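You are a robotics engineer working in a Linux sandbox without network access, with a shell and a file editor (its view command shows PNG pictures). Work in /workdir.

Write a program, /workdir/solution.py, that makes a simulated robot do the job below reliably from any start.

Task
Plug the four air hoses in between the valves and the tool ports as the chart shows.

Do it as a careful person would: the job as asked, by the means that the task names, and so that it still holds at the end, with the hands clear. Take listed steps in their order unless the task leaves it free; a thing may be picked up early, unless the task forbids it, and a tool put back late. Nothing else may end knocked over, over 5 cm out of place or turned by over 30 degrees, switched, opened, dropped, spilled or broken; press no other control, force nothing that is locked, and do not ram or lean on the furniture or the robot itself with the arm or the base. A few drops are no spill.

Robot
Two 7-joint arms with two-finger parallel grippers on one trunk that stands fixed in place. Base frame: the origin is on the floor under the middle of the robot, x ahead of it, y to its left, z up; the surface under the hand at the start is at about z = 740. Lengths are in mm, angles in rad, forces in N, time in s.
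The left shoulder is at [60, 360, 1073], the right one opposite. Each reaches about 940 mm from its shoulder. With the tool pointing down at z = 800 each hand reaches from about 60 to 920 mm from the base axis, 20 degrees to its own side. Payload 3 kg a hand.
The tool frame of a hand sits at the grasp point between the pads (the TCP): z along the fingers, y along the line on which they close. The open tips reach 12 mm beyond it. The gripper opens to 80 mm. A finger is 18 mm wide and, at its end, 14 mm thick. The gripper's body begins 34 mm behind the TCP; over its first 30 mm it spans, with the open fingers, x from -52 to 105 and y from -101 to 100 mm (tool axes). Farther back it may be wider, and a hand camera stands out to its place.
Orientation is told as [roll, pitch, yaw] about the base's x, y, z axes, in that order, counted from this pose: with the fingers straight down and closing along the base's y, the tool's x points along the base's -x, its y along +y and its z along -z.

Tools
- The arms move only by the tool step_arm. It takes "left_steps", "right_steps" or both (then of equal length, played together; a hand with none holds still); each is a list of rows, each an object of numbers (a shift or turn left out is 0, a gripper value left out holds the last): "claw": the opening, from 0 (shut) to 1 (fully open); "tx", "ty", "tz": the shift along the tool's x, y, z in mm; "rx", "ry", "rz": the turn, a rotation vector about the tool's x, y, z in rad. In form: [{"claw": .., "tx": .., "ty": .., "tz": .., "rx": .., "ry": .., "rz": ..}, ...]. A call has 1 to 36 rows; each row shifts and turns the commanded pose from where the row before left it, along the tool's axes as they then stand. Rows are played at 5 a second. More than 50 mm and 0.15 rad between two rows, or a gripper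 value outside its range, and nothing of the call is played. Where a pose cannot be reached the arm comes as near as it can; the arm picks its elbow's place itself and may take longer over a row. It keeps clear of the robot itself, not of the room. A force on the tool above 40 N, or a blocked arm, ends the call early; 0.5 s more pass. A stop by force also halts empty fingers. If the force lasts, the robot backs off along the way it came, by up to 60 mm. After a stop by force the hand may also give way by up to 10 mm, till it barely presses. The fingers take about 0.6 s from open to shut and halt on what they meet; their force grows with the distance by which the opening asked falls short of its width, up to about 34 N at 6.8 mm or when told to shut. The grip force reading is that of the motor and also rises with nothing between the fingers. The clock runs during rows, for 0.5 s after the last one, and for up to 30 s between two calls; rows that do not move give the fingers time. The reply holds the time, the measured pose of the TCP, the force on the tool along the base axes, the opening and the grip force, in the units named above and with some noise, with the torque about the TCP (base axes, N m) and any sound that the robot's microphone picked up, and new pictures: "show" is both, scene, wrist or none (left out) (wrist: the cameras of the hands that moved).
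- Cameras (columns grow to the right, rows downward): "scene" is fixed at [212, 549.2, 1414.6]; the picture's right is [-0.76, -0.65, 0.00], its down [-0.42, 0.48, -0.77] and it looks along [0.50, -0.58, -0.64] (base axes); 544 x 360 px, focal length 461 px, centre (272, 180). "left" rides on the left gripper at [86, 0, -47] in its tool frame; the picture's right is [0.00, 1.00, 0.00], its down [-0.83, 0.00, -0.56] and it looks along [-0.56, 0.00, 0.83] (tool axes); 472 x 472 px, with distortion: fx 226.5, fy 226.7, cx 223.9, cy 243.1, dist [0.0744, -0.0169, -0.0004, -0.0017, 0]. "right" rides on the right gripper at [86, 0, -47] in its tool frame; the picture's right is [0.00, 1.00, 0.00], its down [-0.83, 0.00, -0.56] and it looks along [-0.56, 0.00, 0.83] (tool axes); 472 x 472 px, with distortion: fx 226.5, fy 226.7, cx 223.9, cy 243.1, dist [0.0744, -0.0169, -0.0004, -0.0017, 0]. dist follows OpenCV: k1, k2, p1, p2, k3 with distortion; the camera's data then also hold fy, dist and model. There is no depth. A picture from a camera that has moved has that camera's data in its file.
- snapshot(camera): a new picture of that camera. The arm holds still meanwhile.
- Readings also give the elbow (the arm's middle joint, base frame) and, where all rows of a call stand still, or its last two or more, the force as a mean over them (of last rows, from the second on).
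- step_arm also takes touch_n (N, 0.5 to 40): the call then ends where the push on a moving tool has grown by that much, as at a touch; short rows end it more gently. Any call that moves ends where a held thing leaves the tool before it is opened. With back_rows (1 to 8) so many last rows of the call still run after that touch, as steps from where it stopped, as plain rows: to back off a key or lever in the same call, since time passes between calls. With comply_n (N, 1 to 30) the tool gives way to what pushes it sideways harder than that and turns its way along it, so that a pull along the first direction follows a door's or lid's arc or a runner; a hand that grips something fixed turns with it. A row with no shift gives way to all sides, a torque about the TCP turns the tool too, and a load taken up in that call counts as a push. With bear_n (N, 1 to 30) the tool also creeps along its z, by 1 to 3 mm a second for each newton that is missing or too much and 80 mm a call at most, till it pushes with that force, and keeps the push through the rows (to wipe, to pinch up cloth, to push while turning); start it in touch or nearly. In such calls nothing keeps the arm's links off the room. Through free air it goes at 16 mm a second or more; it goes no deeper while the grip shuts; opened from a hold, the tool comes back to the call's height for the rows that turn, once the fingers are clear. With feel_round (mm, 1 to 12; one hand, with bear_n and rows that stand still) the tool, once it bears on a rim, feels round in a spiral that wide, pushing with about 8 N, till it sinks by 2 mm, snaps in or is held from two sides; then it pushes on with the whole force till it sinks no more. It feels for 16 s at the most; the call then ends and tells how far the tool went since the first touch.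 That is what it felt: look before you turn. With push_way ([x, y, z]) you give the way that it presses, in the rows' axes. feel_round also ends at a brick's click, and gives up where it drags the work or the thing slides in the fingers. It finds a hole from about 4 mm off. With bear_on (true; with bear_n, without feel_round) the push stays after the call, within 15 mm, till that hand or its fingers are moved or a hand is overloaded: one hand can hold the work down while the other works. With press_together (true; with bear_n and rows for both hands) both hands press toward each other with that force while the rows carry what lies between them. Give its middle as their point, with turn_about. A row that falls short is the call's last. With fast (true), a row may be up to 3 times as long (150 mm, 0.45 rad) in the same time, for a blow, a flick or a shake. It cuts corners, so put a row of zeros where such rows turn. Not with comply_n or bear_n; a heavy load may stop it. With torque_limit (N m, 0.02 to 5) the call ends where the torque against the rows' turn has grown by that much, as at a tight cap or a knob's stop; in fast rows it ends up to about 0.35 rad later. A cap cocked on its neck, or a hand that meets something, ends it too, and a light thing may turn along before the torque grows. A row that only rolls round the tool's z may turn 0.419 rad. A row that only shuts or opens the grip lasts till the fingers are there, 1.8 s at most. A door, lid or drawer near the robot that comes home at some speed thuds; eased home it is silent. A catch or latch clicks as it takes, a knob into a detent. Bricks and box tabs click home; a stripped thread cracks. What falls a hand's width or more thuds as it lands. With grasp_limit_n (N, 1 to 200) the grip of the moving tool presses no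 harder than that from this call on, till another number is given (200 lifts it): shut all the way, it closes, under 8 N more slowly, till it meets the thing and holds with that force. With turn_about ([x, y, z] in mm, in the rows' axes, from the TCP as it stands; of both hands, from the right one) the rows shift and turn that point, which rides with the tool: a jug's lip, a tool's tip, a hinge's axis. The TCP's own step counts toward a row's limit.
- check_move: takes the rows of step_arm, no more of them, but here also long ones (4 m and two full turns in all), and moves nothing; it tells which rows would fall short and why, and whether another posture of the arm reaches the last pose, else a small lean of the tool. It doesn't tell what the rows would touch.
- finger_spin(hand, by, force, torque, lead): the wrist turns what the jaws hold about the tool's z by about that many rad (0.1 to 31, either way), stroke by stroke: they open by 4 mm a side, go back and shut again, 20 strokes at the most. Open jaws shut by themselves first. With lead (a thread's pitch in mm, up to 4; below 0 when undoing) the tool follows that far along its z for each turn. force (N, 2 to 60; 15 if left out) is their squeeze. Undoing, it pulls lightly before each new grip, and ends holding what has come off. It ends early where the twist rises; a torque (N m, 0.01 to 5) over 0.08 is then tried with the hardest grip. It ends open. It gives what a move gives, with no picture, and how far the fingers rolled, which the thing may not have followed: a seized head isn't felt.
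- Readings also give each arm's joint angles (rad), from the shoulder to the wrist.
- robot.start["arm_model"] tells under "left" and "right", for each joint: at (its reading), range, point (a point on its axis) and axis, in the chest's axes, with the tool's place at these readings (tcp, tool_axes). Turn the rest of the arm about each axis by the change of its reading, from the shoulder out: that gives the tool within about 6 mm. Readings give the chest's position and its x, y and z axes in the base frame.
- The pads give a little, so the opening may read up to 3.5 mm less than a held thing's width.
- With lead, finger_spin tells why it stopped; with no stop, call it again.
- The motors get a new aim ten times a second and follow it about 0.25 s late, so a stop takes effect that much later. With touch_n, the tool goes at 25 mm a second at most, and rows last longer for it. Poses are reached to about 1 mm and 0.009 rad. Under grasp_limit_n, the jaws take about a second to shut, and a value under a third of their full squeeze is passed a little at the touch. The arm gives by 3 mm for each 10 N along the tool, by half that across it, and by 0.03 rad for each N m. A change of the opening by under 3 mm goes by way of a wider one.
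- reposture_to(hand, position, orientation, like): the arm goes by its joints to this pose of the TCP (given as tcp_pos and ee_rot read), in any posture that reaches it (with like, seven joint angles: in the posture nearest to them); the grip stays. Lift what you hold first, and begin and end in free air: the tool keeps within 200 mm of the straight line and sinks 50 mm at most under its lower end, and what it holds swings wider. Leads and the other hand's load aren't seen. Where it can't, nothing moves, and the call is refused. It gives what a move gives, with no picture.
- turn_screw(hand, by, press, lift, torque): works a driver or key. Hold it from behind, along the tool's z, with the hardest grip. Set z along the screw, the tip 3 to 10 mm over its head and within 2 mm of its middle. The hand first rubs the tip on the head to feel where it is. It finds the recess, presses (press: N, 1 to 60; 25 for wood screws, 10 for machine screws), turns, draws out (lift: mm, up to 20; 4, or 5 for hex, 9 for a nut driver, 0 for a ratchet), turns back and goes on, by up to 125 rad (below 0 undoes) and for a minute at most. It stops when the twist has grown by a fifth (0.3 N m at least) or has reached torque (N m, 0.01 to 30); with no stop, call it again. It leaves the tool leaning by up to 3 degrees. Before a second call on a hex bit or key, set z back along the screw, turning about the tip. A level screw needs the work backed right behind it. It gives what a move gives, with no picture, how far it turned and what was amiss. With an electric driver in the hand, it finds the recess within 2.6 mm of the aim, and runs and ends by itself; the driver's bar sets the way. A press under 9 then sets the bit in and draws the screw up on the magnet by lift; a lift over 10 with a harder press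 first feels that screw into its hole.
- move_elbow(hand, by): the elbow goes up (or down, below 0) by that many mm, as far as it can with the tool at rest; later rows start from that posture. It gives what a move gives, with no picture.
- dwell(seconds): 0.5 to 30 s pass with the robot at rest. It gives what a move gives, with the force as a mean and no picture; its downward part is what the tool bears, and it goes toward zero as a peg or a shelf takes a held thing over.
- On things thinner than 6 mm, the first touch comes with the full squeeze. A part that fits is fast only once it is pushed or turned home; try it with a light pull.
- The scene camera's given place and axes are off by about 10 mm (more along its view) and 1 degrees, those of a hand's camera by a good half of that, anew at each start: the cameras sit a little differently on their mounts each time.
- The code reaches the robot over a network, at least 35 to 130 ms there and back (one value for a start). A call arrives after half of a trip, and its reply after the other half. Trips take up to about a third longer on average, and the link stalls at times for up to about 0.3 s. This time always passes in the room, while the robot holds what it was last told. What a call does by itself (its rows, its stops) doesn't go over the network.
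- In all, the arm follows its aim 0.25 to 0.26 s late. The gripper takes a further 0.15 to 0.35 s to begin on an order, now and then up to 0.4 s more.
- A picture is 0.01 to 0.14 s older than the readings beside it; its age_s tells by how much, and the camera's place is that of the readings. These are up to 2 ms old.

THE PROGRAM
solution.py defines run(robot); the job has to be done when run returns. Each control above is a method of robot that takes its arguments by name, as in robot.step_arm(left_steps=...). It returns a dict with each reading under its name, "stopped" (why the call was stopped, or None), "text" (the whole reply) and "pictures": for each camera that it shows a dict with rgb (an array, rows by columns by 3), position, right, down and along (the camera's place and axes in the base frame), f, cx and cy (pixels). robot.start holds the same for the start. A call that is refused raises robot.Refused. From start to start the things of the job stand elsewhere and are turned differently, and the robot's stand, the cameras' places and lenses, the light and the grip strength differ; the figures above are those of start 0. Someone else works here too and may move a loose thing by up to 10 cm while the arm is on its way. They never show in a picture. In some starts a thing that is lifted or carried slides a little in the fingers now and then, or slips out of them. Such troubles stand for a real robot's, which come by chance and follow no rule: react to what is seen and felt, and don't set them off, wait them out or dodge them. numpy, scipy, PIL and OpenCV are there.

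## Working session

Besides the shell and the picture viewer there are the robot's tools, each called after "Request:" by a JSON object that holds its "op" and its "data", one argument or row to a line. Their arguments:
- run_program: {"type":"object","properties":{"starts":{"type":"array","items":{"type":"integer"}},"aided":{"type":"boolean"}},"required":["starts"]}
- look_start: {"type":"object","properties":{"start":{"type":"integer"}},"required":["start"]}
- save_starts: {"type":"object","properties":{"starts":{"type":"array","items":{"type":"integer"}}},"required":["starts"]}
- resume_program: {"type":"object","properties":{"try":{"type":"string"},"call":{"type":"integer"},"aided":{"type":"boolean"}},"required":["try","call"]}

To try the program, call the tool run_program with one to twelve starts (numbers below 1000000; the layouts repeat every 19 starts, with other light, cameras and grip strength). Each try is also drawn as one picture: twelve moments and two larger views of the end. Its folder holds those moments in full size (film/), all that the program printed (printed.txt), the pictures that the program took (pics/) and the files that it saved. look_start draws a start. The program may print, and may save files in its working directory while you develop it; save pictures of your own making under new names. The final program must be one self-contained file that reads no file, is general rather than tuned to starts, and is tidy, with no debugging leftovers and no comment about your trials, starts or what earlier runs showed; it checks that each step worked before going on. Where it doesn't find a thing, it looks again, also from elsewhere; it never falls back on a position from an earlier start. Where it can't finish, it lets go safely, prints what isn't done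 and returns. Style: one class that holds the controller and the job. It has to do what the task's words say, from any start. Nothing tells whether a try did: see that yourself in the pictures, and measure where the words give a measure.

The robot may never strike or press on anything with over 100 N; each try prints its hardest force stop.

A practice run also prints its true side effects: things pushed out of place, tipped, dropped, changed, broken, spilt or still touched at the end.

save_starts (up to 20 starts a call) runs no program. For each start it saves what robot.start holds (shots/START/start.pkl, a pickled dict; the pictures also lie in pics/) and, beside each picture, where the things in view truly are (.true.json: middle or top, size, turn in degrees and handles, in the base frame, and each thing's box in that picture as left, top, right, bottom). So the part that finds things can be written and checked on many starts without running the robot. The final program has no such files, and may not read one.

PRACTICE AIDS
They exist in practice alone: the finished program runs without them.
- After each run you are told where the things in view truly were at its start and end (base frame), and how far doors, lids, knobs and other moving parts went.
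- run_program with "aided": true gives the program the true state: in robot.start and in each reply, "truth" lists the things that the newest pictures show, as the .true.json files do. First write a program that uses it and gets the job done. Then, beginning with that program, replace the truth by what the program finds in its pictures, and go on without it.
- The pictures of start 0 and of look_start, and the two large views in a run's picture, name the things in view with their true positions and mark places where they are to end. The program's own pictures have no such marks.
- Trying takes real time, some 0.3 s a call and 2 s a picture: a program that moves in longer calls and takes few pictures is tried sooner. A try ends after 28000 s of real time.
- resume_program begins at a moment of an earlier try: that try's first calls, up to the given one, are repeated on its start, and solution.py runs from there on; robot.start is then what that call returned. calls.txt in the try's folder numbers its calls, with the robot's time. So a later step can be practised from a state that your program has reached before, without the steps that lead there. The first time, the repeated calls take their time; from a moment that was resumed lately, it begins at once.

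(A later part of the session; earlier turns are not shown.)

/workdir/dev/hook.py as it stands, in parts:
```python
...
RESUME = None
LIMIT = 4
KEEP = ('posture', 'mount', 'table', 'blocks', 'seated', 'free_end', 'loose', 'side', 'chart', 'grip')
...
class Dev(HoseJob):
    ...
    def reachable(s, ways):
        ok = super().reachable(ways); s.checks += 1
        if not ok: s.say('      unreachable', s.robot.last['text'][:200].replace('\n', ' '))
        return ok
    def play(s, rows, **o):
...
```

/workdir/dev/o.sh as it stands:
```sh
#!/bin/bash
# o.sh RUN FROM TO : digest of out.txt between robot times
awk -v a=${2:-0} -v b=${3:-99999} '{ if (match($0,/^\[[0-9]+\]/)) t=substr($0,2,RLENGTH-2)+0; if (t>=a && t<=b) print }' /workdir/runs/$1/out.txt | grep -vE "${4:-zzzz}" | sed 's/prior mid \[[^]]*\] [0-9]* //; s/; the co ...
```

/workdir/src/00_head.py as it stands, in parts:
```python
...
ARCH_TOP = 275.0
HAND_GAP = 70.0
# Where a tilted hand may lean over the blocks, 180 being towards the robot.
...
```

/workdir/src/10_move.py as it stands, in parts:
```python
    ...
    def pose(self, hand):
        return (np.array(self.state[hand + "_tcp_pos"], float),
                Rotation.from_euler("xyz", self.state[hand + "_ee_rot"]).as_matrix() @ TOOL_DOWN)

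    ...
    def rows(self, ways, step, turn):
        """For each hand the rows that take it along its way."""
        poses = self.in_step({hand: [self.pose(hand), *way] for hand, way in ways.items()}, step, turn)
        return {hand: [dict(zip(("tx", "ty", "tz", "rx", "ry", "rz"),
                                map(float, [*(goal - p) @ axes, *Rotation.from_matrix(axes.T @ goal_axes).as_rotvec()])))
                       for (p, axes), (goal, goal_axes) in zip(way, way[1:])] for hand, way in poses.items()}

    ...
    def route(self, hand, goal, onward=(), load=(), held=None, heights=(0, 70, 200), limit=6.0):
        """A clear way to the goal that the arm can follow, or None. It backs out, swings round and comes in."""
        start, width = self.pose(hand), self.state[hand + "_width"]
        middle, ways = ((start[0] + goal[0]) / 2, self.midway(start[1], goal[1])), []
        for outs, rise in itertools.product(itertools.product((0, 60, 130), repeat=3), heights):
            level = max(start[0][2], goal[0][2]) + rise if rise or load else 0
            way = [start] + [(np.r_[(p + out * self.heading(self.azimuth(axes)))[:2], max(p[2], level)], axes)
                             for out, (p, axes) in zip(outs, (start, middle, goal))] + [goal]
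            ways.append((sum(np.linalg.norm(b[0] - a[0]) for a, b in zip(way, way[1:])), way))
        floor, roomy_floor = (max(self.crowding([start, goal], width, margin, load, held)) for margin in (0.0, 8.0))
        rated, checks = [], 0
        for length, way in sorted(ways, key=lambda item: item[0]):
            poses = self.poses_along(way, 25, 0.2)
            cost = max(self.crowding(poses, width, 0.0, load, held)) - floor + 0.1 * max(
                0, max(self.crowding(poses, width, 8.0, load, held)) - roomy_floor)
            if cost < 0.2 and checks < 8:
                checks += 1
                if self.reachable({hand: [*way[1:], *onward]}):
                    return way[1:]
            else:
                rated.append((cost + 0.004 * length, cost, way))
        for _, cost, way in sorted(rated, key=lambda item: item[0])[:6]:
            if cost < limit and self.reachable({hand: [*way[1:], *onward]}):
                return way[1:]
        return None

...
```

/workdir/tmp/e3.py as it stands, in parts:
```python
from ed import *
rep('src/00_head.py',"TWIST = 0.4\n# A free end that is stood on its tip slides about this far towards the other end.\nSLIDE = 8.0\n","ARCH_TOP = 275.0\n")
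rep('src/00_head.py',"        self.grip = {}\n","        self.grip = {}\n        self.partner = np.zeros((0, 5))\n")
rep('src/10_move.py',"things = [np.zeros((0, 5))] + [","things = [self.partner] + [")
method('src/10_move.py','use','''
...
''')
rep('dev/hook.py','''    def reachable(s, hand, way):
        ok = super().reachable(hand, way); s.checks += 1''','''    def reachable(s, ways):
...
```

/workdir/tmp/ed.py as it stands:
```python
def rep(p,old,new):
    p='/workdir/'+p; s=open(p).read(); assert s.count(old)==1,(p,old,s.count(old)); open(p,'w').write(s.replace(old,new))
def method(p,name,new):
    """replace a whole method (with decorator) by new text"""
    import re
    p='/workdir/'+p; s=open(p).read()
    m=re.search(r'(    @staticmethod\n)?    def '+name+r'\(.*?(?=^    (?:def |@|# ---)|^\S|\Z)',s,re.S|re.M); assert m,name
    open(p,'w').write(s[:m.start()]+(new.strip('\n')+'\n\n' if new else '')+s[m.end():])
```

```bash
cd /workdir; cp -r src src_H1; dev/o.sh 026_start0 612 9999 'bear_n'
```

```text
[612] SEATED ('port', 3)
[612] == red held [] seated 6 call 440
[628] scan left #55 {'red': [([673, 352], 200, 0.74), ([692, 299], 200, 0.72)]}
[628] unreachable left hand would fall short: row 5 (row 5: the arm is stretched; short by 11 mm and 0.035 rad; another posture of the arm reaches the last pose)
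[628] take left red [676.4 353. 755.3] az 200 tilt 42 w 36 angle 48 behind 0 cost 0.2
[644] == red held ['left'] seated 6 call 465
[666] hanging #[58, 59, 60] [667.5 203.4 934.3] 176 20 0.59 [([714, 303, 1125], -179, 55), ([665, 202, 936], -129, 20)]
[666] take right red [662.2 193.6 948.7] az 213 tilt 63 w 36 angle 48 behind 0 cost 0
[680] == red held ['left', 'right'] seated 6 call 488
[681] held #62 w=14.8 fit [ 8. 0.6 16.2] 51 s=0.37 true mid [ 8.4 -0.3 15.4] tilt 55
[682] held #63 w=14.9 fit [ 0.6 0.8 19.9] 42 s=0.31 true mid [ 8.5 0.5 15. ] tilt 20
[689] SLIP {'left': (array([ 763.6, 70.6, 1085.4]), 0.2, [1.1, 0.1, 0.3]), 'right': (array([ 595. , -19.2, 1105.9]), 14.9, [-0.2, -0.1, -0.3])} stopped in row 27 (left ha
Trying again: the red plug slipped out of the left hand
[689] RECOVER {'left': 0.2, 'right': 14.9}
[694] == red held ['right'] seated 6 call 497
[700] unreachable right hand would fall short: row 9 (row 9: the arm is stretched; short by 6 mm and 0.035 rad; another posture of the arm reaches the last pose)
[700] unreachable right hand would fall short: row 9 (row 9: the arm is stretched; short by 6 mm and 0.035 rad; another posture of the arm reaches the last pose)
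[700] unreachable right hand would fall short: row 9 (row 9: the arm is stretched; short by 6 mm and 0.035 rad; another posture of the arm reaches the last pose)
[712] unreachable left hand would fall short: row 25 (row 25: the arm would meet the other arm; short by 38 mm and 0.017 rad; no clear posture reaches the last pose from 
[712] unreachable left hand would fall short: row 26 (row 26: the arm would meet the other arm; short by 38 mm and 0.017 rad; no clear posture reaches the last pose from 
[712] unreachable left hand would fall short: row 26 (row 26: the arm would meet the other arm; short by 36 mm and 0.017 rad; no clear posture reaches the last pose from 
[712] unreachable left hand would fall short: row 25, 27 (row 25: the arm would meet the other arm; short by 21 mm and 0.017 rad; no clear posture reaches the last pose f
[712] unreachable left hand would fall short: row 25, 27 (row 25: the arm would meet the other arm; short by 22 mm and 0.017 rad; no clear posture reaches the last pose f
[712] unreachable left hand would fall short: row 25, 26, 27 (row 25: the arm would meet the other arm; short by 14 mm and 0 rad; no clear posture reaches the last pose f
[712] unreachable left hand would fall short: row 24, 25 (row 24: the arm would meet the other arm; short by 22 mm and 0.017 rad; no clear posture reaches the last pose f
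[712] unreachable left hand would fall short: row 27 (row 27: the arm would meet the other arm; short by 36 mm and 0.017 rad; no clear posture reaches the last pose from 
[712] unreachable left hand would fall short: row 27 (row 27: the arm would meet the other arm; short by 39 mm and 0.017 rad; no clear posture reaches the last pose from 
[712] unreachable left hand would fall short: row 24 (row 24: the arm would meet the other arm; short by 38 mm and 0.017 rad; no clear posture reaches the last pose from 
[712] unreachable left hand would fall short: row 21, 23, 24 (row 21: the arm would meet the other arm; short by 38 mm and 0.017 rad; no clear posture reaches the last po
[712] unreachable left hand would fall short: row 5, 6, 7, 8, 9, 10, 11, 12, 13, 14, 15, 16, 17, 18, 19, 20, 21, 22, 23, 24, 25, 26, 27, 28 (row 5: joint 2, 4 at its end 
[712] unreachable left hand would fall short: row 26, 27, 28 (row 26: the arm would meet the other arm; short by 16 mm and 0.017 rad; no clear posture reaches the last po
[712] unreachable left hand would fall short: row 27, 29 (row 27: the arm would meet the other arm; short by 21 mm and 0.017 rad; no clear posture reaches the last pose f
[712] unreachable left hand would fall short: row 24, 25 (row 24: the arm would meet the other arm; short by 27 mm and 0.017 rad; no clear posture reaches the last pose f
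[712] unreachable left hand would fall short: row 25, 26 (row 25: the arm would meet the other arm; short by 26 mm and 0.017 rad; no clear posture reaches the last pose f
[712] unreachable left hand would fall short: row 7, 23, 26 (row 7: joint 2, 4 at its end (1 is at the shoulder); short by 30 mm and 0.017 rad; no clear posture reaches t
[712] unreachable left hand would fall short: row 24, 25, 27 (row 24: the arm would meet the other arm; short by 17 mm and 0.017 rad; no clear posture reaches the last po
[712] unreachable left hand would fall short: row 24, 25, 27 (row 24: the arm would meet the other arm; short by 20 mm and 0.017 rad; no clear posture reaches the last po
[712] unreachable left hand would fall short: row 7, 21, 25 (row 7: joint 2, 4 at its end (1 is at the shoulder); short by 30 mm and 0.017 rad; no clear posture reaches t
[712] unreachable left hand would fall short: row 7, 27 (row 7: joint 2, 4 at its end (1 is at the shoulder); short by 39 mm and 0.035 rad; no clear posture reaches the l
[712] unreachable left hand would fall short: row 26, 27 (row 26: the arm would meet the other arm; short by 24 mm and 0.017 rad; no clear posture reaches the last pose f
[712] unreachable left hand would fall short: row 22, 23, 24 (row 22: the arm would meet the other arm; short by 29 mm and 0.017 rad; no clear posture reaches the last po
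[712] unreachable left hand would fall short: row 22, 23, 24 (row 22: the arm would meet the other arm; short by 15 mm and 0.017 rad; no clear posture reaches the last po
[712] unreachable left hand would fall short: row 5, 6, 7, 8, 9, 10, 11, 12, 13, 14, 15, 16, 17, 18, 19, 20, 21, 22, 23, 24, 25, 26, 27, 28 (row 5: the arm would meet the
[712] unreachable left hand would fall short: row 7, 21, 23, 24 (row 7: joint 2, 4 at its end (1 is at the shoulder); short by 30 mm and 0.017 rad; no clear posture reach
[712] unreachable left hand would fall short: row 7, 23 (row 7: joint 2, 4 at its end (1 is at the shoulder); short by 39 mm and 0.035 rad; no clear posture reaches the l
[712] unreachable left hand would fall short: row 26, 27 (row 26: the arm would meet the other arm; short by 37 mm and 0.017 rad; no clear posture reaches the last pose f
[712] unreachable left hand would fall short: row 24, 25, 26, 27 (row 24: the arm would meet the other arm; short by 14 mm and 0 rad; no clear posture reaches the last po
[712] unreachable left hand would fall short: row 23, 24, 25, 26 (row 23: the arm would meet the other arm; short by 12 mm and 0 rad; no clear posture reaches the last po
[712] unreachable left hand would fall short: row 7, 21, 25, 26, 27 (row 7: joint 2, 4 at its end (1 is at the shoulder); short by 20 mm and 0.017 rad; no clear posture r
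[712] unreachable left hand would fall short: row 23, 24, 25, 26 (row 23: the arm would meet the other arm; short by 35 mm and 0.017 rad; no clear posture reaches the las
[712] unreachable left hand would fall short: row 23, 24, 25, 26 (row 23: the arm would meet the other arm; short by 10 mm and 0 rad; no clear posture reaches the last po
[712] unreachable left hand would fall short: row 7, 20, 23, 24, 25, 26 (row 7: joint 2, 4 at its end (1 is at the shoulder); short by 20 mm and 0.017 rad; no clear postu
[712] unreachable left hand would fall short: row 25, 26, 27, 28 (row 25: the arm would meet the other arm; short by 14 mm and 0 rad; no clear posture reaches the last po
[712] unreachable left hand would fall short: row 6, 7, 9, 28 (row 6: joint 2, 4 at its end (1 is at the shoulder); short by 25 mm and 0.017 rad; no clear posture reaches
[712] unreachable left hand would fall short: row 5, 6, 7, 8, 9, 10, 11, 12, 13, 14, 15, 16, 17, 18, 19, 20, 21, 22, 23, 24, 25, 26, 27, 28 (row 5: joint 2, 4 at its end 
[712] unreachable left hand would fall short: row 21, 22, 23, 24, 25, 26 (row 21: the arm would meet the other arm; short by 23 mm and 0.017 rad; no clear posture reaches
[712] unreachable left hand would fall short: row 6, 7, 9, 24, 27, 28 (row 6: joint 2, 4 at its end (1 is at the shoulder); short by 25 mm and 0.017 rad; no clear posture
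[712] unreachable left hand would fall short: row 7, 21, 22, 23, 24, 25, 26 (row 7: joint 2, 4 at its end (1 is at the shoulder); short by 20 mm and 0.017 rad; no clear p
[712] unreachable left hand would fall short: row 23, 24, 25, 26, 27 (row 23: the arm would meet the other arm; short by 32 mm and 0.017 rad; no clear posture reaches the
[712] unreachable left hand would fall short: row 24, 25, 26, 27 (row 24: the arm would meet the other arm; short by 38 mm and 0.017 rad; no clear posture reaches the las
[738] hanging #[64, 65, 66] [ 711.4 -303.7 924.8] 7 22 0.65 [([711, -303, 925], -86, 21), ([714, -404, 1124], -74, 48)]
[738] take left red [ 704.5 -295.3 939.4] az 169 tilt 61 w 36 angle 48 behind 0 cost 0
[753] == red held ['right', 'left'] seated 6 call 568
[754] held #68 w=14.9 fit [ 9.9 -0.5 13.6] 44 s=0.29 true mid [ 9.3 0.4 14.9] tilt 48
[755] held #69 w=15 fit [ 6.6 1. 16.5] 48 s=0.36 true mid [ 8. 0.6 15.6] tilt 21
[767] carried left {'left': ('port', 0), 'right': ('valve', 1)} [np.float64(100), np.float64(180)] out 50 gap 79 cost 2.2
[768] held #70 w=14.9 fit [ 8.6 1.5 15.2] 49 s=0.42 true mid [ 9. 0.5 15.5] tilt 1
[770] held #71 w=14.7 fit [ 1.2 0.9 19.1] 42 s=0.29 true mid [ 8.8 0.3 15.3] tilt 2
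[770] plug_in left ('port', 0) 100
[771] held #72 w=14.7 fit [-2.3 1. 20.6] 37 s=0.29 true mid [ 8.8 0.3 15.3] tilt 2
[788] SEATED ('port', 0)
[788] == red held ['right'] seated 7 call 591
[798] plug_in right ('valve', 1) 180
[799] held #73 w=14.9 fit [ 7.8 0.8 15.5] 48 s=0.40 true mid [ 9.3 -0.1 14.9] tilt 1
[815] SEATED ('valve', 1)
[815] unreachable right hand would fall short: row 15, 16, 17, 18, 19 (row 15: joint 6, 7 at its end (1 is at the shoulder); short by 37 mm and 0.052 rad; another posture
[815] unreachable right hand would fall short: row 10, 13, 14, 15, 16, 17, 18, 19 (row 10: the arm would meet the robot's body; short by 34 mm and 0.035 rad; another post
[815] unreachable right hand would fall short: row 9, 11, 13, 14, 15, 16, 17, 18, 19 (row 9: the arm would meet the robot's body; short by 28 mm and 0.035 rad; another po
[815] unreachable right hand would fall short: row 10 (row 10: the arm would meet the robot's body; short by 9 mm and 0.017 rad; another posture of the arm reaches the la
[815] unreachable right hand would fall short: row 9, 10, 11, 12, 13, 14, 15, 16, 17, 18, 19, 20 (row 9: the arm would meet the robot's body; short by 37 mm and 0.035 rad
[815] unreachable right hand would fall short: row 8, 9, 10, 11, 12, 13, 14, 15, 16, 17, 18, 19, 20 (row 8: the arm would meet the robot's body; short by 17 mm and 0.017 
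[815] unreachable right hand would fall short: row 10, 11, 12, 13, 14, 15, 16, 17, 18, 19, 20 (row 10: the arm would meet the robot's body; short by 37 mm and 0.052 rad; 
[815] unreachable right hand would fall short: row 9, 10, 11, 12, 13, 14, 15, 16, 17, 18, 19, 20, 21 (row 9: the arm would meet the robot's body; short by 11 mm and 0.017
[815] unreachable right hand would fall short: row 11 (row 11: the arm would meet the robot's body; short by 9 mm and 0.017 rad; another posture of the arm reaches the la
[815] unreachable right hand would fall short: row 16, 17, 18, 19, 20, 21, 22 (row 16: joint 6, 7 at its end (1 is at the shoulder); short by 37 mm and 0.052 rad; another
[815] unreachable right hand would fall short: row 10, 13, 14, 15, 16, 17, 18, 19, 20 (row 10: the arm would meet the robot's body; short by 34 mm and 0.035 rad; another 
[815] unreachable right hand would fall short: row 9, 10, 11, 12, 13, 14, 15, 16, 17, 18, 19, 20 (row 9: the arm would meet the robot's body; short by 37 mm and 0.035 rad
[815] unreachable right hand would fall short: row 9, 11, 13, 14, 15, 16, 17, 18, 19, 20 (row 9: the arm would meet the robot's body; short by 28 mm and 0.035 rad; anothe
[815] unreachable right hand would fall short: row 10, 13, 14, 15, 16, 17, 18, 19, 20 (row 10: the arm would meet the robot's body; short by 9 mm and 0.017 rad; another p
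[822] END
real 782 calls 327 checks 136 views 74
```

View /workdir/runs/026_start0/film.png

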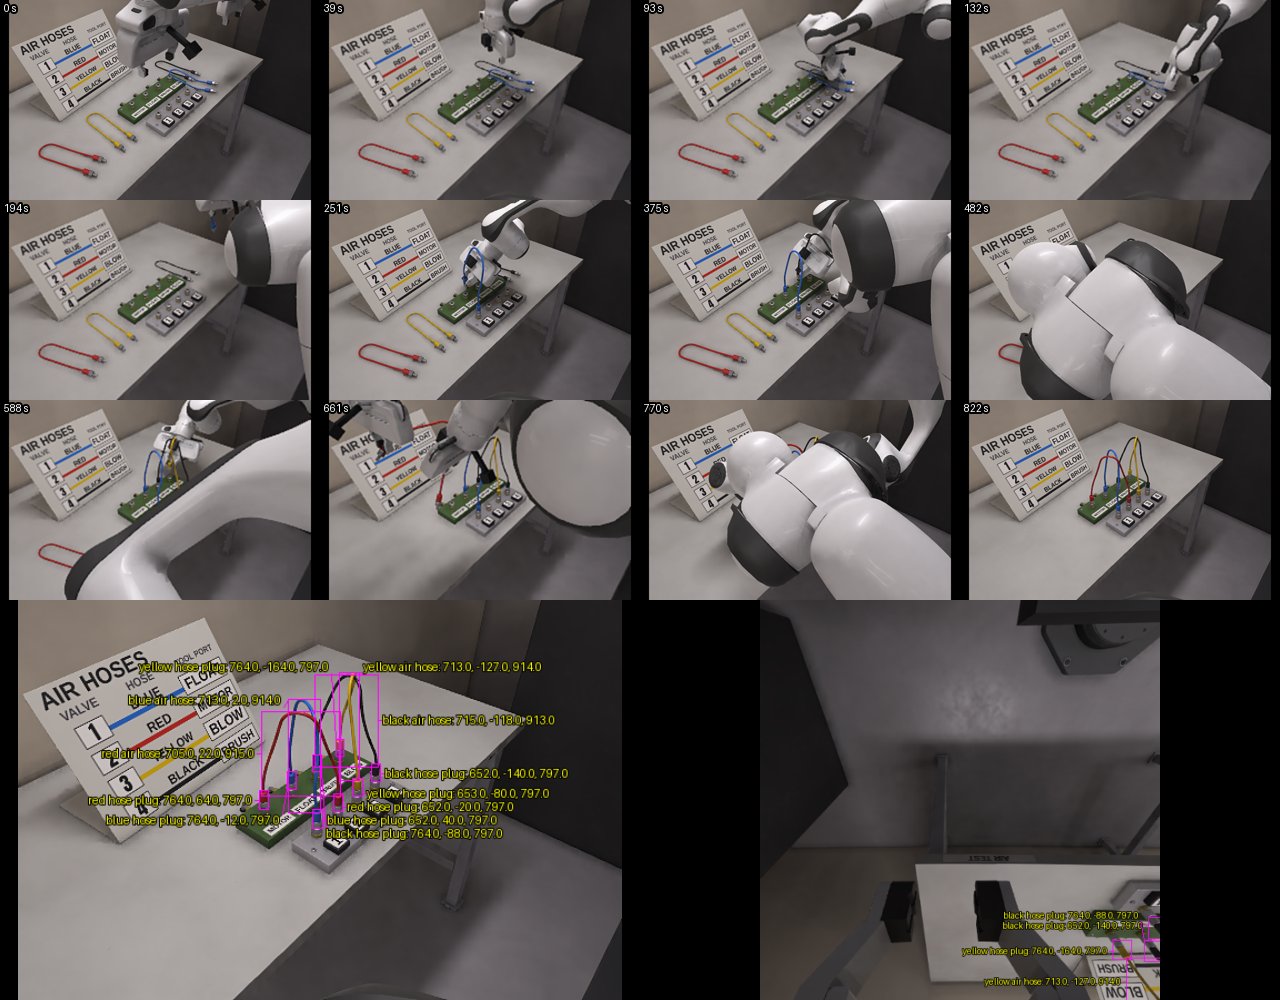

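```bash
cd /workdir; grep -h unreachable runs/026_start0/out.txt | sed 's/.*(row [0-9]*: //; s/[0-9.]* mm and [0-9.]* rad//' | cut -c1-130 | sort | uniq -c | sort -rn | head -20; python - <<'E'
import sys; sys.path.insert(0,'tmp')
from ed import *
rep('dev/hook.py',"s.robot.last['text'][:200].replace('\\n', ' ')","__import__('re').sub(r'row (\\d+)(, \\d+)*', r'row \\1', s.robot.last['text'].replace(' hand would fall short', '').replace('\\n', ' '))[:260], 'of', max(map(len, s.rows(ways, 40, 0.14).values()))")
E
```

```text
     14 the arm would meet the other arm; short by ; no clear posture reaches the last pose from here; it does with the tool turned by [-0
      8 the arm would meet the other arm; short by ; no clear posture reaches the last pose from here)
      7 the arm would meet the robot's body; short by ; another posture of the arm reaches the last pose)
      6 the arm would meet the other arm; short by ; no clear posture reaches the last pose from here; it does with the tool turned by 
      5 the arm is stretched; short by ; another posture of the arm reaches the last pose)
      5 joint 2, 4 at its end (1 is at the shoulder); short by ; no clear posture reaches the last pose from here)
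      2 the arm would meet the robot's body; short by ; another posture of the arm reaches the last 
      2 joint 6, 7 at its end (1 is at the shoulder); short by ; another posture of the arm reaches the last pose)
      2 joint 2, 4 at its end (1 is at the shoulder); short by ; no clear posture reaches the last pose from here; it does with the tool t
      2 joint 2, 4 at its end (1 is at the shoulder); short by ; no clear posture reaches the last pose from here; it does with the tool 
      1 the arm would meet the robot's body; short by ; n
      1 the arm would meet the robot's body; short by ; another posture of the arm reaches the last po
      1 the arm would meet the robot's body; short by ; another posture of the arm reaches the la
      1 the arm would meet the robot's body; short by ; another posture of the arm reaches the l
      1 the arm would meet the other arm; short by ; no clear posture reaches the last pose from here; it does with the tool turned by [-
      1 the arm is stretched; short by ; no clear posture reaches the last pose from here; it does with the tool turned by [0.0, -0.262, 0
      1 joint 2, 4 at its end (1 is at the shoulder); short by ; no clear posture reaches the last pose from here; it does with the t
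      1 joint 2, 4 at its end (1 is at the shoulder); short by 40.0 mm and 0.0
      1 joint 2, 4 at its end (1 is at the shoulder); short by 25.0 mm and 0.0
```

```bash
cd /workdir; python - <<'E'
import sys; sys.path.insert(0,'tmp')
from ed import *
method('src/10_move.py','reachable','''
    def verdict(self, ways):
        """What the robot says about these ways."""
        for step, turn in ((40, 0.14), (70, 0.25), (150, 0.5)):
            rows = self.rows(ways, step, turn)
            if max(map(len, rows.values())) <= 36:
                break
        try:
            return self.robot.check_move(**{hand + "_steps": some for hand, some in rows.items()})["text"]
        except self.robot.Refused:
            return ""

    def reachable(self, ways):
        return "every row is in reach" in self.verdict(ways)
''')
rep('src/10_move.py','''        start, width = self.pose(hand), self.state[hand + "_width"]
''','''        if any("no clear posture" in self.verdict({hand: [pose]}) for pose in (goal, *onward[-1:])):
            return None
        start, width = self.pose(hand), self.state[hand + "_width"]
''')
rep('src/00_head.py','HAND_GAP = 70.0','HAND_GAP = 60.0')
E
sed -i 's/^LIMIT = 4/LIMIT = 7/' dev/hook.py; dev/mk.sh dev/x2.py
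```

```text
(no output)
```

Request:
{"op": "run_program", "data": {
  "starts": [1,2,3,4,5,9],
  "aided": true
}}

```text
start 1: the program ran to its end; ended at 922 s after 703 calls; force stops 0; side effects: none; picture: runs/027_start1/film.png
truly, at the start (base frame, mm): blue air hose middle [811.0, -454.0, 744.0]; blue hose plug middle [710.0, -380.0, 748.0], turned -114.0 degrees; blue hose plug middle [689.0, -432.0, 748.0], turned -113.0 degrees; red air hose middle [833.0, 295.0, 744.0]; red hose plug middle [711.0, 322.0, 748.0], turned -90.0 degrees; red hose plug middle [712.0, 266.0, 748.0], turned -89.0 degrees; yellow air hose middle [749.0, 221.0, 744.0]; yellow hose plug middle [622.0, 199.0, 748.0], turned -56.0 degrees; yellow hose plug middle [654.0, 152.0, 748.0], turned -56.0 degrees; black air hose middle [780.0, -354.0, 744.0]; black hose plug middle [693.0, -266.0, 748.0], turned -122.0 degrees; black hose plug middle [662.0, -312.0, 748.0], turned -122.0 degrees
truly, at the end (base frame, mm): blue air hose middle [710.0, 25.0, 915.0]; blue hose plug middle [652.0, 40.0, 797.0], turned -68.0 degrees; blue hose plug middle [764.0, -12.0, 797.0], turned -20.0 degrees; red air hose middle [713.0, 18.0, 916.0]; red hose plug middle [764.0, 63.0, 798.0], turned -170.0 degrees; yellow air hose middle [731.0, -126.0, 911.0]; yellow hose plug middle [652.0, -80.0, 797.0], turned -100.0 degrees; yellow hose plug middle [764.0, -164.0, 797.0], turned -42.0 degrees; black air hose middle [711.0, -115.0, 915.0]; black hose plug middle [652.0, -140.0, 796.0], turned -20.0 degrees; black hose plug middle [764.0, -89.0, 797.0], turned -19.0 degrees
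seated 8 ['Trying again: the blue plug is no longer where it was', 'Trying again: the other end of the black hose is not in sight', 'Trying again: the black plug is no longer where it was', 'Trying again: the other end of the yellow hose is not in sight', 'Trying again: the yellow plug is no longer where it was', 'Trying again: the yellow plug is no longer where it was', 'Trying again: the red plug is no longer where it was', 'real 1431 calls 353 checks 109 views 98']

start 2: the program ran to its end; ended at 829 s after 612 calls; force stops 0; side effects: none; picture: runs/027_start2/film.png
truly, at the start (base frame, mm): blue air hose middle [850.0, -489.0, 744.0]; blue hose plug middle [764.0, -399.0, 748.0], turned -123.0 degrees; blue hose plug middle [734.0, -446.0, 748.0], turned -123.0 degrees; red air hose middle [738.0, 294.0, 744.0]; red hose plug middle [614.0, 300.0, 748.0], turned -80.0 degrees; red hose plug middle [624.0, 245.0, 748.0], turned -80.0 degrees; yellow air hose middle [803.0, 153.0, 744.0]; yellow hose plug middle [698.0, 217.0, 748.0], turned -108.0 degrees; yellow hose plug middle [678.0, 165.0, 748.0], turned -108.0 degrees; black air hose middle [789.0, -333.0, 744.0]; black hose plug middle [678.0, -277.0, 748.0], turned -104.0 degrees; black hose plug middle [665.0, -331.0, 748.0], turned -104.0 degrees
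truly, at the end (base frame, mm): blue air hose middle [708.0, 19.0, 915.0]; blue hose plug middle [652.0, 40.0, 797.0], turned -64.0 degrees; blue hose plug middle [764.0, -12.0, 796.0], turned -21.0 degrees; red air hose middle [708.0, 17.0, 916.0]; red hose plug middle [764.0, 63.0, 797.0], turned -169.0 degrees; red hose plug middle [652.0, -20.0, 798.0], turned 178.0 degrees; yellow air hose middle [712.0, -124.0, 915.0]; yellow hose plug middle [653.0, -80.0, 796.0], turned -99.0 degrees; yellow hose plug middle [764.0, -164.0, 798.0], turned -71.0 degrees; black air hose middle [711.0, -115.0, 913.0]; black hose plug middle [652.0, -140.0, 797.0], turned -19.0 degrees; black hose plug middle [764.0, -88.0, 796.0], turned -20.0 degrees
seated 8 ['Trying again: the black plug is no longer where it was', 'Trying again: the yellow plug is no longer where it was', 'real 1214 calls 329 checks 89 views 82']

start 3: the program ran to its end; ended at 1938 s after 1617 calls; force stops 0; side effects: none; picture: runs/027_start3/film.png
truly, at the start (base frame, mm): blue air hose middle [738.0, -401.0, 749.0]; blue hose plug middle [621.0, -421.0, 749.0], turned 92.0 degrees; blue hose plug middle [630.0, -450.0, 750.0], turned 123.0 degrees; red air hose middle [847.0, 216.0, 744.0]; red hose plug middle [764.0, 308.0, 748.0], turned -125.0 degrees; red hose plug middle [732.0, 262.0, 748.0], turned -125.0 degrees; yellow air hose middle [739.0, 247.0, 751.0]; yellow hose plug middle [621.0, 266.0, 748.0], turned -91.0 degrees; yellow hose plug middle [620.0, 209.0, 748.0], turned -91.0 degrees; black air hose middle [773.0, -340.0, 746.0]; black hose plug middle [695.0, -244.0, 748.0], turned -128.0 degrees; black hose plug middle [664.0, -282.0, 749.0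], turned -131.0 degrees
truly, at the end (base frame, mm): blue air hose middle [714.0, 24.0, 915.0]; blue hose plug middle [652.0, 40.0, 798.0], turned -76.0 degrees; blue hose plug middle [764.0, -12.0, 797.0], turned -21.0 degrees; red air hose middle [714.0, 11.0, 914.0]; red hose plug middle [764.0, 63.0, 797.0], turned -170.0 degrees; red hose plug middle [652.0, -20.0, 797.0], turned 178.0 degrees; yellow air hose middle [712.0, -131.0, 915.0]; yellow hose plug middle [653.0, -81.0, 797.0], turned -97.0 degrees; yellow hose plug middle [764.0, -165.0, 798.0], turned -70.0 degrees; black air hose middle [723.0, -127.0, 909.0]; black hose plug middle [652.0, -140.0, 797.0], turned -15.0 degrees; black hose plug middle [764.0, -88.0, 797.0], turned -20.0 degrees
seated 8 ['Trying again: the blue hose could not be picked up', 'Trying again: the blue hose could not be picked up', 'Trying again: the blue hose could not be picked up', 'Trying again: the blue hose could not be picked up', 'Trying again: the other end of the blue hose is not in sight', 'Trying again: the blue plug did not go into its socket', 'Trying again: the red plug is no longer where it was', 'real 2406 calls 961 checks 197 views 198']

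start 4: the program ran to its end; ended at 1041 s after 754 calls; force stops 0; side effects: none; picture: runs/027_start4/film.png
truly, at the start (base frame, mm): blue air hose middle [716.0, -236.0, 762.0]; blue hose plug middle [597.0, -261.0, 748.0], turned -63.0 degrees; blue hose plug middle [622.0, -311.0, 748.0], turned -63.0 degrees; red air hose middle [703.0, 208.0, 744.0]; red hose plug middle [581.0, 233.0, 748.0], turned -89.0 degrees; red hose plug middle [583.0, 177.0, 748.0], turned -88.0 degrees; yellow air hose middle [785.0, 143.0, 746.0]; yellow hose plug middle [683.0, 208.0, 748.0], turned -115.0 degrees; yellow hose plug middle [659.0, 157.0, 748.0], turned -115.0 degrees; black air hose middle [829.0, -295.0, 744.0]; black hose plug middle [708.0, -268.0, 748.0], turned -89.0 degrees; black hose plug middle [708.0, -324.0, 748.0], turned -89.0 degrees
truly, at the end (base frame, mm): blue air hose middle [701.0, 6.0, 914.0]; blue hose plug middle [652.0, 40.0, 798.0], turned -60.0 degrees; blue hose plug middle [764.0, -12.0, 797.0], turned -74.0 degrees; red air hose middle [711.0, 7.0, 914.0]; red hose plug middle [764.0, 63.0, 796.0], turned -170.0 degrees; red hose plug middle [653.0, -20.0, 797.0], turned -170.0 degrees; yellow air hose middle [705.0, -117.0, 914.0]; yellow hose plug middle [653.0, -81.0, 797.0], turned -102.0 degrees; yellow hose plug middle [764.0, -164.0, 797.0], turned -83.0 degrees; black air hose middle [718.0, -113.0, 917.0]; black hose plug middle [653.0, -140.0, 801.0], turned -9.0 degrees; black hose plug middle [764.0, -88.0, 797.0], turned -22.0 degrees
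seated 8 ['Trying again: the blue plug is no longer where it was', 'Trying again: the blue plug is no longer where it was', 'Trying again: the blue plug is no longer where it was', 'Trying again: the blue plug is no longer where it was', 'Trying again: the blue plug slipped out of the right hand', 'Trying again: the other end of the red hose is not in sight', 'real 1585 calls 385 checks 115 views 106']

start 5: the program ran to its end; ended at 350 s after 334 calls; force stops 0; side effects: ah blue a is still touched; picture: runs/027_start5/film.png
truly, at the start (base frame, mm): blue air hose middle [728.0, -342.0, 744.0]; blue hose plug middle [600.0, -331.0, 748.0], turned -63.0 degrees; blue hose plug middle [626.0, -381.0, 748.0], turned -63.0 degrees; red air hose middle [856.0, 361.0, 744.0]; red hose plug middle [734.0, 341.0, 748.0], turned -67.0 degrees; red hose plug middle [755.0, 289.0, 748.0], turned -67.0 degrees; yellow air hose middle [713.0, 179.0, 744.0]; yellow hose plug middle [599.0, 228.0, 748.0], turned -100.0 degrees; yellow hose plug middle [589.0, 173.0, 748.0], turned -100.0 degrees; black air hose middle [833.0, -297.0, 744.0]; black hose plug middle [718.0, -251.0, 748.0], turned -99.0 degrees; black hose plug middle [709.0, -306.0, 748.0], turned -99.0 degrees
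truly, at the end (base frame, mm): blue air hose middle [778.0, -292.0, 1079.0]; blue hose plug middle [713.0, -403.0, 1124.0], turned 0.0 degrees; blue hose plug middle [788.0, -330.0, 924.0], turned 44.0 degrees; red air hose middle [856.0, 361.0, 744.0]; red hose plug middle [734.0, 341.0, 748.0], turned -67.0 degrees; red hose plug middle [755.0, 289.0, 748.0], turned -67.0 degrees; yellow air hose middle [713.0, 179.0, 744.0]; yellow hose plug middle [599.0, 228.0, 748.0], turned -100.0 degrees; yellow hose plug middle [589.0, 173.0, 748.0], turned -100.0 degrees; black air hose middle [833.0, -297.0, 744.0]; black hose plug middle [718.0, -251.0, 748.0], turned -99.0 degrees; black hose plug middle [709.0, -305.0, 748.0], turned -100.0 degrees
seated 0 ['Trying again: the other end of the blue hose is out of reach', 'Trying again: the other end of the blue hose is out of reach', 'Trying again: the other end of the blue hose is out of reach', 'Trying again: the other end of the blue hose is out of reach', 'Trying again: the other end of the blue hose is out of reach', 'Trying again: the other end of the blue hose is out of reach', 'Trying again: the other end of the blue hose is out of reach', 'Trying again: the other end of the blue hose is out of reach', 't(colour)\n    ~~~~~~~~~~~~^^^^^^^^\n  File "solution.py", line 1188, in connect\n    self.re', 'real 493 calls 112 checks 53 views 40']

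start 9: the program ran to its end; ended at 361 s after 337 calls; force stops 0; side effects: ah blue a is still touched; picture: runs/027_start9/film.png
truly, at the start (base frame, mm): blue air hose middle [710.0, -335.0, 744.0]; blue hose plug middle [626.0, -237.0, 748.0], turned -110.0 degrees; blue hose plug middle [607.0, -290.0, 748.0], turned -110.0 degrees; red air hose middle [845.0, 304.0, 744.0]; red hose plug middle [721.0, 311.0, 748.0], turned -80.0 degrees; red hose plug middle [730.0, 256.0, 748.0], turned -80.0 degrees; yellow air hose middle [738.0, 153.0, 744.0]; yellow hose plug middle [632.0, 212.0, 748.0], turned -112.0 degrees; yellow hose plug middle [612.0, 160.0, 748.0], turned -112.0 degrees; black air hose middle [852.0, -259.0, 744.0]; black hose plug middle [728.0, -263.0, 748.0], turned -75.0 degrees; black hose plug middle [742.0, -317.0, 748.0], turned -75.0 degrees
truly, at the end (base frame, mm): blue air hose middle [777.0, -291.0, 1078.0]; blue hose plug middle [715.0, -404.0, 1123.0], turned 1.0 degrees; blue hose plug middle [787.0, -330.0, 923.0], turned 46.0 degrees; red air hose middle [845.0, 304.0, 744.0]; red hose plug middle [721.0, 311.0, 748.0], turned -80.0 degrees; red hose plug middle [730.0, 256.0, 748.0], turned -80.0 degrees; yellow air hose middle [738.0, 153.0, 744.0]; yellow hose plug middle [632.0, 212.0, 748.0], turned -112.0 degrees; yellow hose plug middle [612.0, 160.0, 748.0], turned -112.0 degrees; black air hose middle [852.0, -258.0, 744.0]; black hose plug middle [728.0, -263.0, 748.0], turned -75.0 degrees; black hose plug middle [742.0, -315.0, 748.0], turned -76.0 degrees
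seated 0 ['Trying again: the other end of the blue hose is out of reach', 'Trying again: the other end of the blue hose is out of reach', 'Trying again: the other end of the blue hose is out of reach', 'Trying again: the other end of the blue hose is out of reach', 'Trying again: the other end of the blue hose is out of reach', 'Trying again: the other end of the blue hose is out of reach', 'Trying again: the other end of the blue hose is out of reach', 'Trying again: the other end of the blue hose is out of reach', 't(colour)\n    ~~~~~~~~~~~~^^^^^^^^\n  File "solution.py", line 1188, in connect\n    self.re', 'real 475 calls 109 checks 53 views 40']
```

```bash
cd /workdir; dev/o.sh 027_start4 0 640 'unreach|held #|== ' | cut -c1-200 | head -90
```

```text
[62] scan right #9 {'blue': [([608, -255], 208, 0.78), ([634, -305], 208, 0.76)], 'black': [([721, -323], 182, 0.73)]}
[76] scan left #11 {'yellow': [([670, 152], 156, 0.73), ([694, 203], 156, 0.66)], 'red': [([596, 178], 183, 0.82), ([594, 234], 182, 0.8)]}
[91] scan right #13 {'blue': [([608, -255], 206, 0.76), ([634, -305], 208, 0.75)], 'black': [([721, -323], 179, 0.73)]}
[91] drag blue [ 633.8 -304.9 748.2] -> [ 610.1 -379.4 748. ] 200 25
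[91] take right blue [ 654.5 -294. 753.7] az 208 tilt 1 w 26 angle 90 behind 20 cost 0
[123] scan right #16 {'blue': [([611, -379], 205, 0.77), ([593, -257], 177, 0.77)], 'black': [([722, -323], 182, 0.74), ([720, -267], 181, 0.67)]}
[123] take right blue [ 614. -377.3 755.2] az 205 tilt 42 w 36 angle 48 behind 0 cost 0.3
[161] hanging #[19, 20, 21] [ 658. -311.3 969.7] -6 24 0.61 [([656, -290, 963], -57, 22), ([712, -405, 1125], -1, 52)]
[161] take left blue [ 655.3 -299.3 983.2] az 127 tilt 68 w 36 angle 48 behind 0 cost 0
Trying again: the blue plug is no longer where it was
[171] RECOVER {'left': 36, 'right': 14.9}
[202] hanging #[23, 24, 25] [ 657.5 -310.7 965.6] -9 24 0.58 [([658, -294, 959], -56, 23), ([714, -403, 1124], -1, 52)]
[202] take left blue [ 655.2 -298.6 979. ] az 128 tilt 68 w 36 angle 48 behind 0 cost 0
Trying again: the blue plug is no longer where it was
[210] RECOVER {'left': 36, 'right': 14.9}
[242] hanging #[27, 28, 29] [ 658.3 -308.4 960.6] -10 25 0.56 [([663, -302, 951], -55, 24), ([714, -403, 1125], 0, 53)]
[242] take left blue [ 656.2 -296.3 974. ] az 129 tilt 68 w 36 angle 48 behind 0 cost 0
Trying again: the blue plug is no longer where it was
[249] RECOVER {'left': 36, 'right': 14.9}
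[279] hanging #[31, 32, 33] [ 657.9 -308.3 955.8] -10 25 0.59 [([661, -303, 948], -54, 24), ([714, -404, 1125], -1, 53)]
[279] take left blue [ 655.8 -296.2 969.2] az 129 tilt 68 w 36 angle 48 behind 0 cost 0
Trying again: the blue plug is no longer where it was
[287] RECOVER {'left': 36, 'right': 14.9}
[318] hanging #[35, 36, 37] [ 657.7 -309.5 952.5] -11 25 0.62 [([658, -307, 948], -54, 25), ([713, -403, 1125], -1, 53)]
[318] take left blue [ 655.6 -297.2 965.8] az 129 tilt 68 w 36 angle 48 behind 0 cost 0
[346] SLIP {'left': (array([647.9, 47.6, 852.4]), 15.2, [0.6, -0.2, 0.7]), 'right': (array([743.9, -65.6, 873. ]), 5.2, [0, 0.1, 0.1])} None None
Trying again: the blue plug slipped out of the right hand
[346] RECOVER {'left': 15.2, 'right': 5.2}
[382] hanging #[41, 42, 43] [712.2 198. 925. ] 172 18 0.56 [([716, 300, 1121], -78, 47), ([712, 197, 926], -97, 18)]
[382] take right blue [707.4 188. 939.4] az 226 tilt 64 w 36 angle 48 behind 0 cost 0
[411] carried left {'left': ('valve', 0), 'right': ('port', 1)} [np.float64(110), np.float64(250)] out 50 gap 86 cost 1.9
[413] plug_in left ('valve', 0) 110
[425] left {'bear_n': 5, 'feel_round': 5} [647.6 50.8 817.2] F [0.4, -1, 0.4] sank
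[428] left {'bear_n': 27} [648.4 50.2 808.9] F [-2.8, -1.9, 23.2] snap 
[429] left {'bear_n': 4} [648.2 50.2 810.6] F [-0.4, 0.7, -7.7] 
[435] SEATED ('valve', 0)
[448] plug_in right ('port', 1) 250
[469] right {'bear_n': 5, 'feel_round': 5} [760.1 -23.4 819.5] F [0.5, 0.1, -0.7] sank
[471] right {'bear_n': 27} [760.6 -23.2 806.9] F [-7.2, -2.7, 23.2] snap 
[473] right {'bear_n': 4} [760. -23. 808.1] F [-0.4, -1.8, -8.2] 
[480] SEATED ('port', 1)
[488] scan right #51 {'black': [([720, -267], 182, 0.72), ([721, -323], 180, 0.7)]}
[488] drag black [ 721.3 -323.1 746.9] -> [ 610.1 -319.4 748. ] 180 25
[488] take right black [ 724.8 -323.1 752.2] az 180 tilt 1 w 36 angle 90 behind 0 cost 0.2
[520] scan right #54 {'black': [([610, -319], 179, 0.75), ([620, -245], 167, 0.67)]}
[520] take right black [ 613.9 -319.3 755. ] az 179 tilt 42 w 36 angle 48 behind 0 cost 0.5
[558] hanging #[57, 58, 59] [ 662.9 -299.3 944.9] 0 20 0.53 [([661, -302, 943], -49, 20), ([713, -400, 1125], -2, 52)]
[558] take left black [ 659.6 -288.2 959. ] az 125 tilt 66 w 36 angle 48 behind 0 cost 0
[586] carried right {'left': ('valve', 3), 'right': ('port', 2)} [np.float64(160), np.float64(250)] out 100 gap 79 cost 2.6
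[588] plug_in right ('port', 2) 250
[597] right {'bear_n': 5, 'feel_round': 5} [762.2 -93.6 818.9] F [-0.7, 1.6, -0.2] sank
[600] right {'bear_n': 27} [762.3 -94.2 812.4] F [-7.6, -2.1, 26.2] snap 
[601] right {'bear_n': 4} [762.3 -94. 812.8] F [-1.3, -1.6, -7.3] 
[609] SEATED ('port', 2)
[620] plug_in left ('valve', 3) 160
[634] left {'bear_n': 5, 'feel_round': 5} [ 647.8 -138.8 819.5] F [0.3, 0, 0.4] sank
[636] left {'bear_n': 27} [ 648.9 -139.5 816.8] F [-3.1, 5.9, 26.9] 
[638] left {'bear_n': 4} [ 647.7 -138.9 818.4] F [-3.3, 1.7, -5] 
```

```bash
cd /workdir; dev/o.sh 027_start5 50 190 | cut -c1-220 | head -30; for s in 1 2 3 4; do echo "-- $s"; dev/o.sh 027_start$s | grep -B2 -E "Trying" | grep -vE "unreach|^--" | cut -c1-150 | head -40; done
```

```text
[62] scan right #9 {'black': [([721, -308], 169, 0.61), ([729, -253], 171, 0.6)], 'blue': [([611, -326], 208, 0.68), ([636, -375], 209, 0.68)]}
[76] scan left #11 {'red': [([748, 348], 202, 0.57), ([769, 295], 203, 0.56)], 'yellow': [([601, 169], 171, 0.73), ([611, 225], 171, 0.66)]}
[76] == blue held [] seated 0 call 77
[91] scan right #13 {'black': [([730, -253], 172, 0.62), ([721, -308], 170, 0.61)], 'blue': [([637, -375], 209, 0.69), ([611, -325], 205, 0.68)]}
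[91] take right blue [ 613.9 -323.9 755.3] az 205 tilt 41 w 36 angle 48 behind 0 cost 0.1
[109] == blue held ['right'] seated 0 call 107
[131] hanging #[16, 17, 18] [ 784.8 -328.6 932.9] 27 9 0.53 [([715, -403, 1125], 0, 49), ([791, -330, 930], 42, 10)]
[131] take left blue [ 779.5 -321.4 948.8] az 131 tilt 57 w 36 angle 48 behind 0 cost 0.4
[137] take left blue [ 780.5 -320.7 948.7] az 120 tilt 57 w 36 angle 48 behind 0 cost 0.4
[137] take left blue [ 778.7 -322.1 948.8] az 141 tilt 56 w 36 angle 48 behind 0 cost 0.4
[137] take left blue [ 781.5 -320.2 948.8] az 109 tilt 57 w 36 angle 48 behind 0 cost 0.3
[137] take left blue [ 778.1 -323.1 948.9] az 152 tilt 55 w 36 angle 48 behind 0 cost 0.4
[137] take left blue [ 782.6 -319.9 948.8] az 99 tilt 56 w 36 angle 48 behind 0 cost 0.3
[137] take left blue [ 777.6 -324.1 949. ] az 162 tilt 55 w 36 angle 48 behind 0 cost 0.4
[137] take left blue [ 783.7 -319.8 948.9] az 88 tilt 56 w 36 angle 48 behind 0 cost 0.2
Trying again: the other end of the blue hose is out of reach
[137] RECOVER {'left': 36.3, 'right': 15.1}
[141] == blue held ['right'] seated 0 call 134
[164] hanging #[19, 20, 21] [ 784.1 -329. 930.7] 40 10 0.52 [([713, -403, 1124], 0, 49), ([789, -330, 928], 43, 10)]
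[164] take left blue [ 778.1 -321.8 946.2] az 130 tilt 58 w 36 angle 48 behind 0 cost 0.4
[164] take left blue [ 779.1 -321.1 946.3] az 119 tilt 58 w 36 angle 48 behind 0 cost 0.3
[164] take left blue [ 777.3 -322.6 946.3] az 140 tilt 58 w 36 angle 48 behind 0 cost 0.4
[164] take left blue [ 780.1 -320.7 946.3] az 108 tilt 58 w 36 angle 48 behind 0 cost 0.3
[164] take left blue [ 776.7 -323.5 946.3] az 151 tilt 58 w 36 angle 48 behind 0 cost 0.4
[164] take left blue [ 781.2 -320.4 946.4] az 97 tilt 57 w 36 angle 48 behind 0 cost 0.3
[164] take left blue [ 776.2 -324.5 946.4] az 162 tilt 57 w 36 angle 48 behind 0 cost 0.4
[164] take left blue [ 782.3 -320.3 946.5] az 87 tilt 56 w 36 angle 48 behind 0 cost 0.2
Trying again: the other end of the blue hose is out of reach
[164] RECOVER {'left': 36.3, 'right': 15.1}
[171] == blue held ['right'] seated 0 call 163
-- 1
[161] hanging #[19, 20, 21] [ 669.3 -307.1 947. ] 10 20 0.46 [([667, -304, 949], -49, 20), ([714, -404, 1123], 0, 48)]
[161] take left blue [ 664.2 -296.8 961.1] az 134 tilt 66 w 36 angle 48 behind 0 cost 0
Trying again: the blue plug is no longer where it was
[304] right {'touch_n': 4} [ 675.7 -321.9 755.1] F [0.6, -0.6, 0.6] touch
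[306] == black held ['right'] seated 2 call 254
Trying again: the other end of the black hose is not in sight
[357] hanging #[39, 40, 41] [ 665.8 -308.2 954. ] 12 20 0.54 [([670, -305, 949], -51, 21), ([714, -403, 1122], 0, 48)]
[357] take left black [ 660.6 -297.8 968. ] az 134 tilt 66 w 36 angle 48 behind 0 cost 0
Trying again: the black plug is no longer where it was
[488] take left yellow [635.3 207. 755.1] az 215 tilt 41 w 36 angle 48 behind 0 cost 0.3
[504] == yellow held ['left'] seated 4 call 398
Trying again: the other end of the yellow hose is not in sight
[559] hanging #[60, 61, 62] [644.8 216.5 933.3] -165 13 0.52 [([713, 303, 1124], -180, 50), ([663, 179, 927], -103, 9)]
[559] take right yellow [641.5 208. 949.1] az 225 tilt 56 w 36 angle 48 behind 0 cost 0
Trying again: the yellow plug is no longer where it was
[595] hanging #[64, 65, 66] [644.3 219. 923.2] -166 13 0.51 [([713, 302, 1124], 180, 50), ([635, 169, 909], -103, 11)]
[595] take right yellow [641. 210.5 938.9] az 225 tilt 56 w 36 angle 48 behind 0 cost 0
Trying again: the yellow plug is no longer where it was
[795] hanging #[84, 85, 86] [663.6 202.3 949.4] 176 19 0.74 [([712, 300, 1125], -179, 49), ([663, 199, 950], -128, 19)]
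[795] take right red [658.2 192.8 963.9] az 214 tilt 63 w 36 angle 48 behind 0 cost 0
Trying again: the red plug is no longer where it was
-- 2
[340] hanging #[35, 36, 37] [ 670.7 -305.7 945.8] 8 19 0.54 [([667, -303, 950], -49, 20), ([715, -403, 1123], 0, 48)]
[340] take left black [ 665.9 -295.4 960. ] az 134 tilt 65 w 36 angle 48 behind 0 cost 0
Trying again: the black plug is no longer where it was
[550] hanging #[55, 56, 57] [672.5 207.7 943.3] 179 20 0.59 [([716, 304, 1122], -180, 49), ([670, 205, 948], -129, 21)]
[550] take right yellow [667.3 198. 957.8] az 213 tilt 63 w 36 angle 48 behind 0 cost 0
Trying again: the yellow plug is no longer where it was
-- 3
[307] drag blue [ 608.9 -329.8 749.3] -> [ 610.8 -360.2 748.1] 200 25
[307] take right blue [ 651.2 -319. 753.1] az 194 tilt 2 w 26 angle 90 behind 40 cost 0.5
Trying again: the blue hose could not be picked up
[555] drag blue [ 607.3 -290.5 749.9] -> [ 610.7 -340.2 748.1] 180 25
[555] take right blue [ 650.2 -297.7 755. ] az 170 tilt 0 w 26 angle 90 behind 40 cost 0
Trying again: the blue hose could not be picked up
[792] take right blue [ 649.4 -357.9 756.2] az 137 tilt 1 w 26 angle 90 behind 40 cost 0.9
[802] right {'touch_n': 4} [ 649.1 -358.4 757.9] F [-0.7, 0.2, -0.1] touch
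Trying again: the blue hose could not be picked up
[1026] drag blue [ 610.1 -271.9 748. ] -> [ 610.7 -320.2 748.1] 180 25
[1026] take right blue [ 653.2 -277.5 753.5] az 173 tilt 1 w 26 angle 90 behind 40 cost 0.3
Trying again: the blue hose could not be picked up
[1203] take right blue [ 614.1 -321.6 755.1] az 159 tilt 40 w 36 angle 48 behind 0 cost 0.2
[1220] == blue held ['right'] seated 0 call 1102
Trying again: the other end of the blue hose is not in sight
[1358] held #142 w=14.6 fit [ 9.2 -1.6 20.2] 52 s=0.35 true mid [10. -0.1 19.6] tilt 10
[1362] left {'bear_n': 5, 'feel_round': 5} [649.8 46.3 824.7] F [0.4, 0.7, 0.8] sank
Trying again: the blue plug did not go into its socket
[1814] hanging #[184, 185, 186] [659.9 205.6 949.5] 175 19 0.61 [([711, 302, 1123], 180, 49), ([662, 207, 947], -130, 20)]
[1814] take right red [655.4 195.5 963.9] az 225 tilt 64 w 36 angle 48 behind 0 cost 0
Trying again: the red plug is no longer where it was
-- 4
[161] hanging #[19, 20, 21] [ 658. -311.3 969.7] -6 24 0.61 [([656, -290, 963], -57, 22), ([712, -405, 1125], -1, 52)]
[161] take left blue [ 655.3 -299.3 983.2] az 127 tilt 68 w 36 angle 48 behind 0 cost 0
Trying again: the blue plug is no longer where it was
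[202] hanging #[23, 24, 25] [ 657.5 -310.7 965.6] -9 24 0.58 [([658, -294, 959], -56, 23), ([714, -403, 1124], -1, 52)]
[202] take left blue [ 655.2 -298.6 979. ] az 128 tilt 68 w 36 angle 48 behind 0 cost 0
Trying again: the blue plug is no longer where it was
[242] hanging #[27, 28, 29] [ 658.3 -308.4 960.6] -10 25 0.56 [([663, -302, 951], -55, 24), ([714, -403, 1125], 0, 53)]
[242] take left blue [ 656.2 -296.3 974. ] az 129 tilt 68 w 36 angle 48 behind 0 cost 0
Trying again: the blue plug is no longer where it was
[279] hanging #[31, 32, 33] [ 657.9 -308.3 955.8] -10 25 0.59 [([661, -303, 948], -54, 24), ([714, -404, 1125], -1, 53)]
[279] take left blue [ 655.8 -296.2 969.2] az 129 tilt 68 w 36 angle 48 behind 0 cost 0
Trying again: the blue plug is no longer where it was
[335] held #40 w=15.2 fit [ 1.8 0.4 19.8] 45 s=0.31 true mid [ 3.7 -0.1 17.8] tilt 26
[346] SLIP {'left': (array([647.9, 47.6, 852.4]), 15.2, [0.6, -0.2, 0.7]), 'right': (array([743.9, -65.6, 873. ]), 5.2, [0, 0.1, 0.1])} None None
Trying again: the blue plug slipped out of the right hand
[881] take left red [561.7 352.1 755. ] az 146 tilt 42 w 36 angle 48 behind 0 cost 0.3
[897] == red held ['left'] seated 6 call 656
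Trying again: the other end of the red hose is not in sight
```

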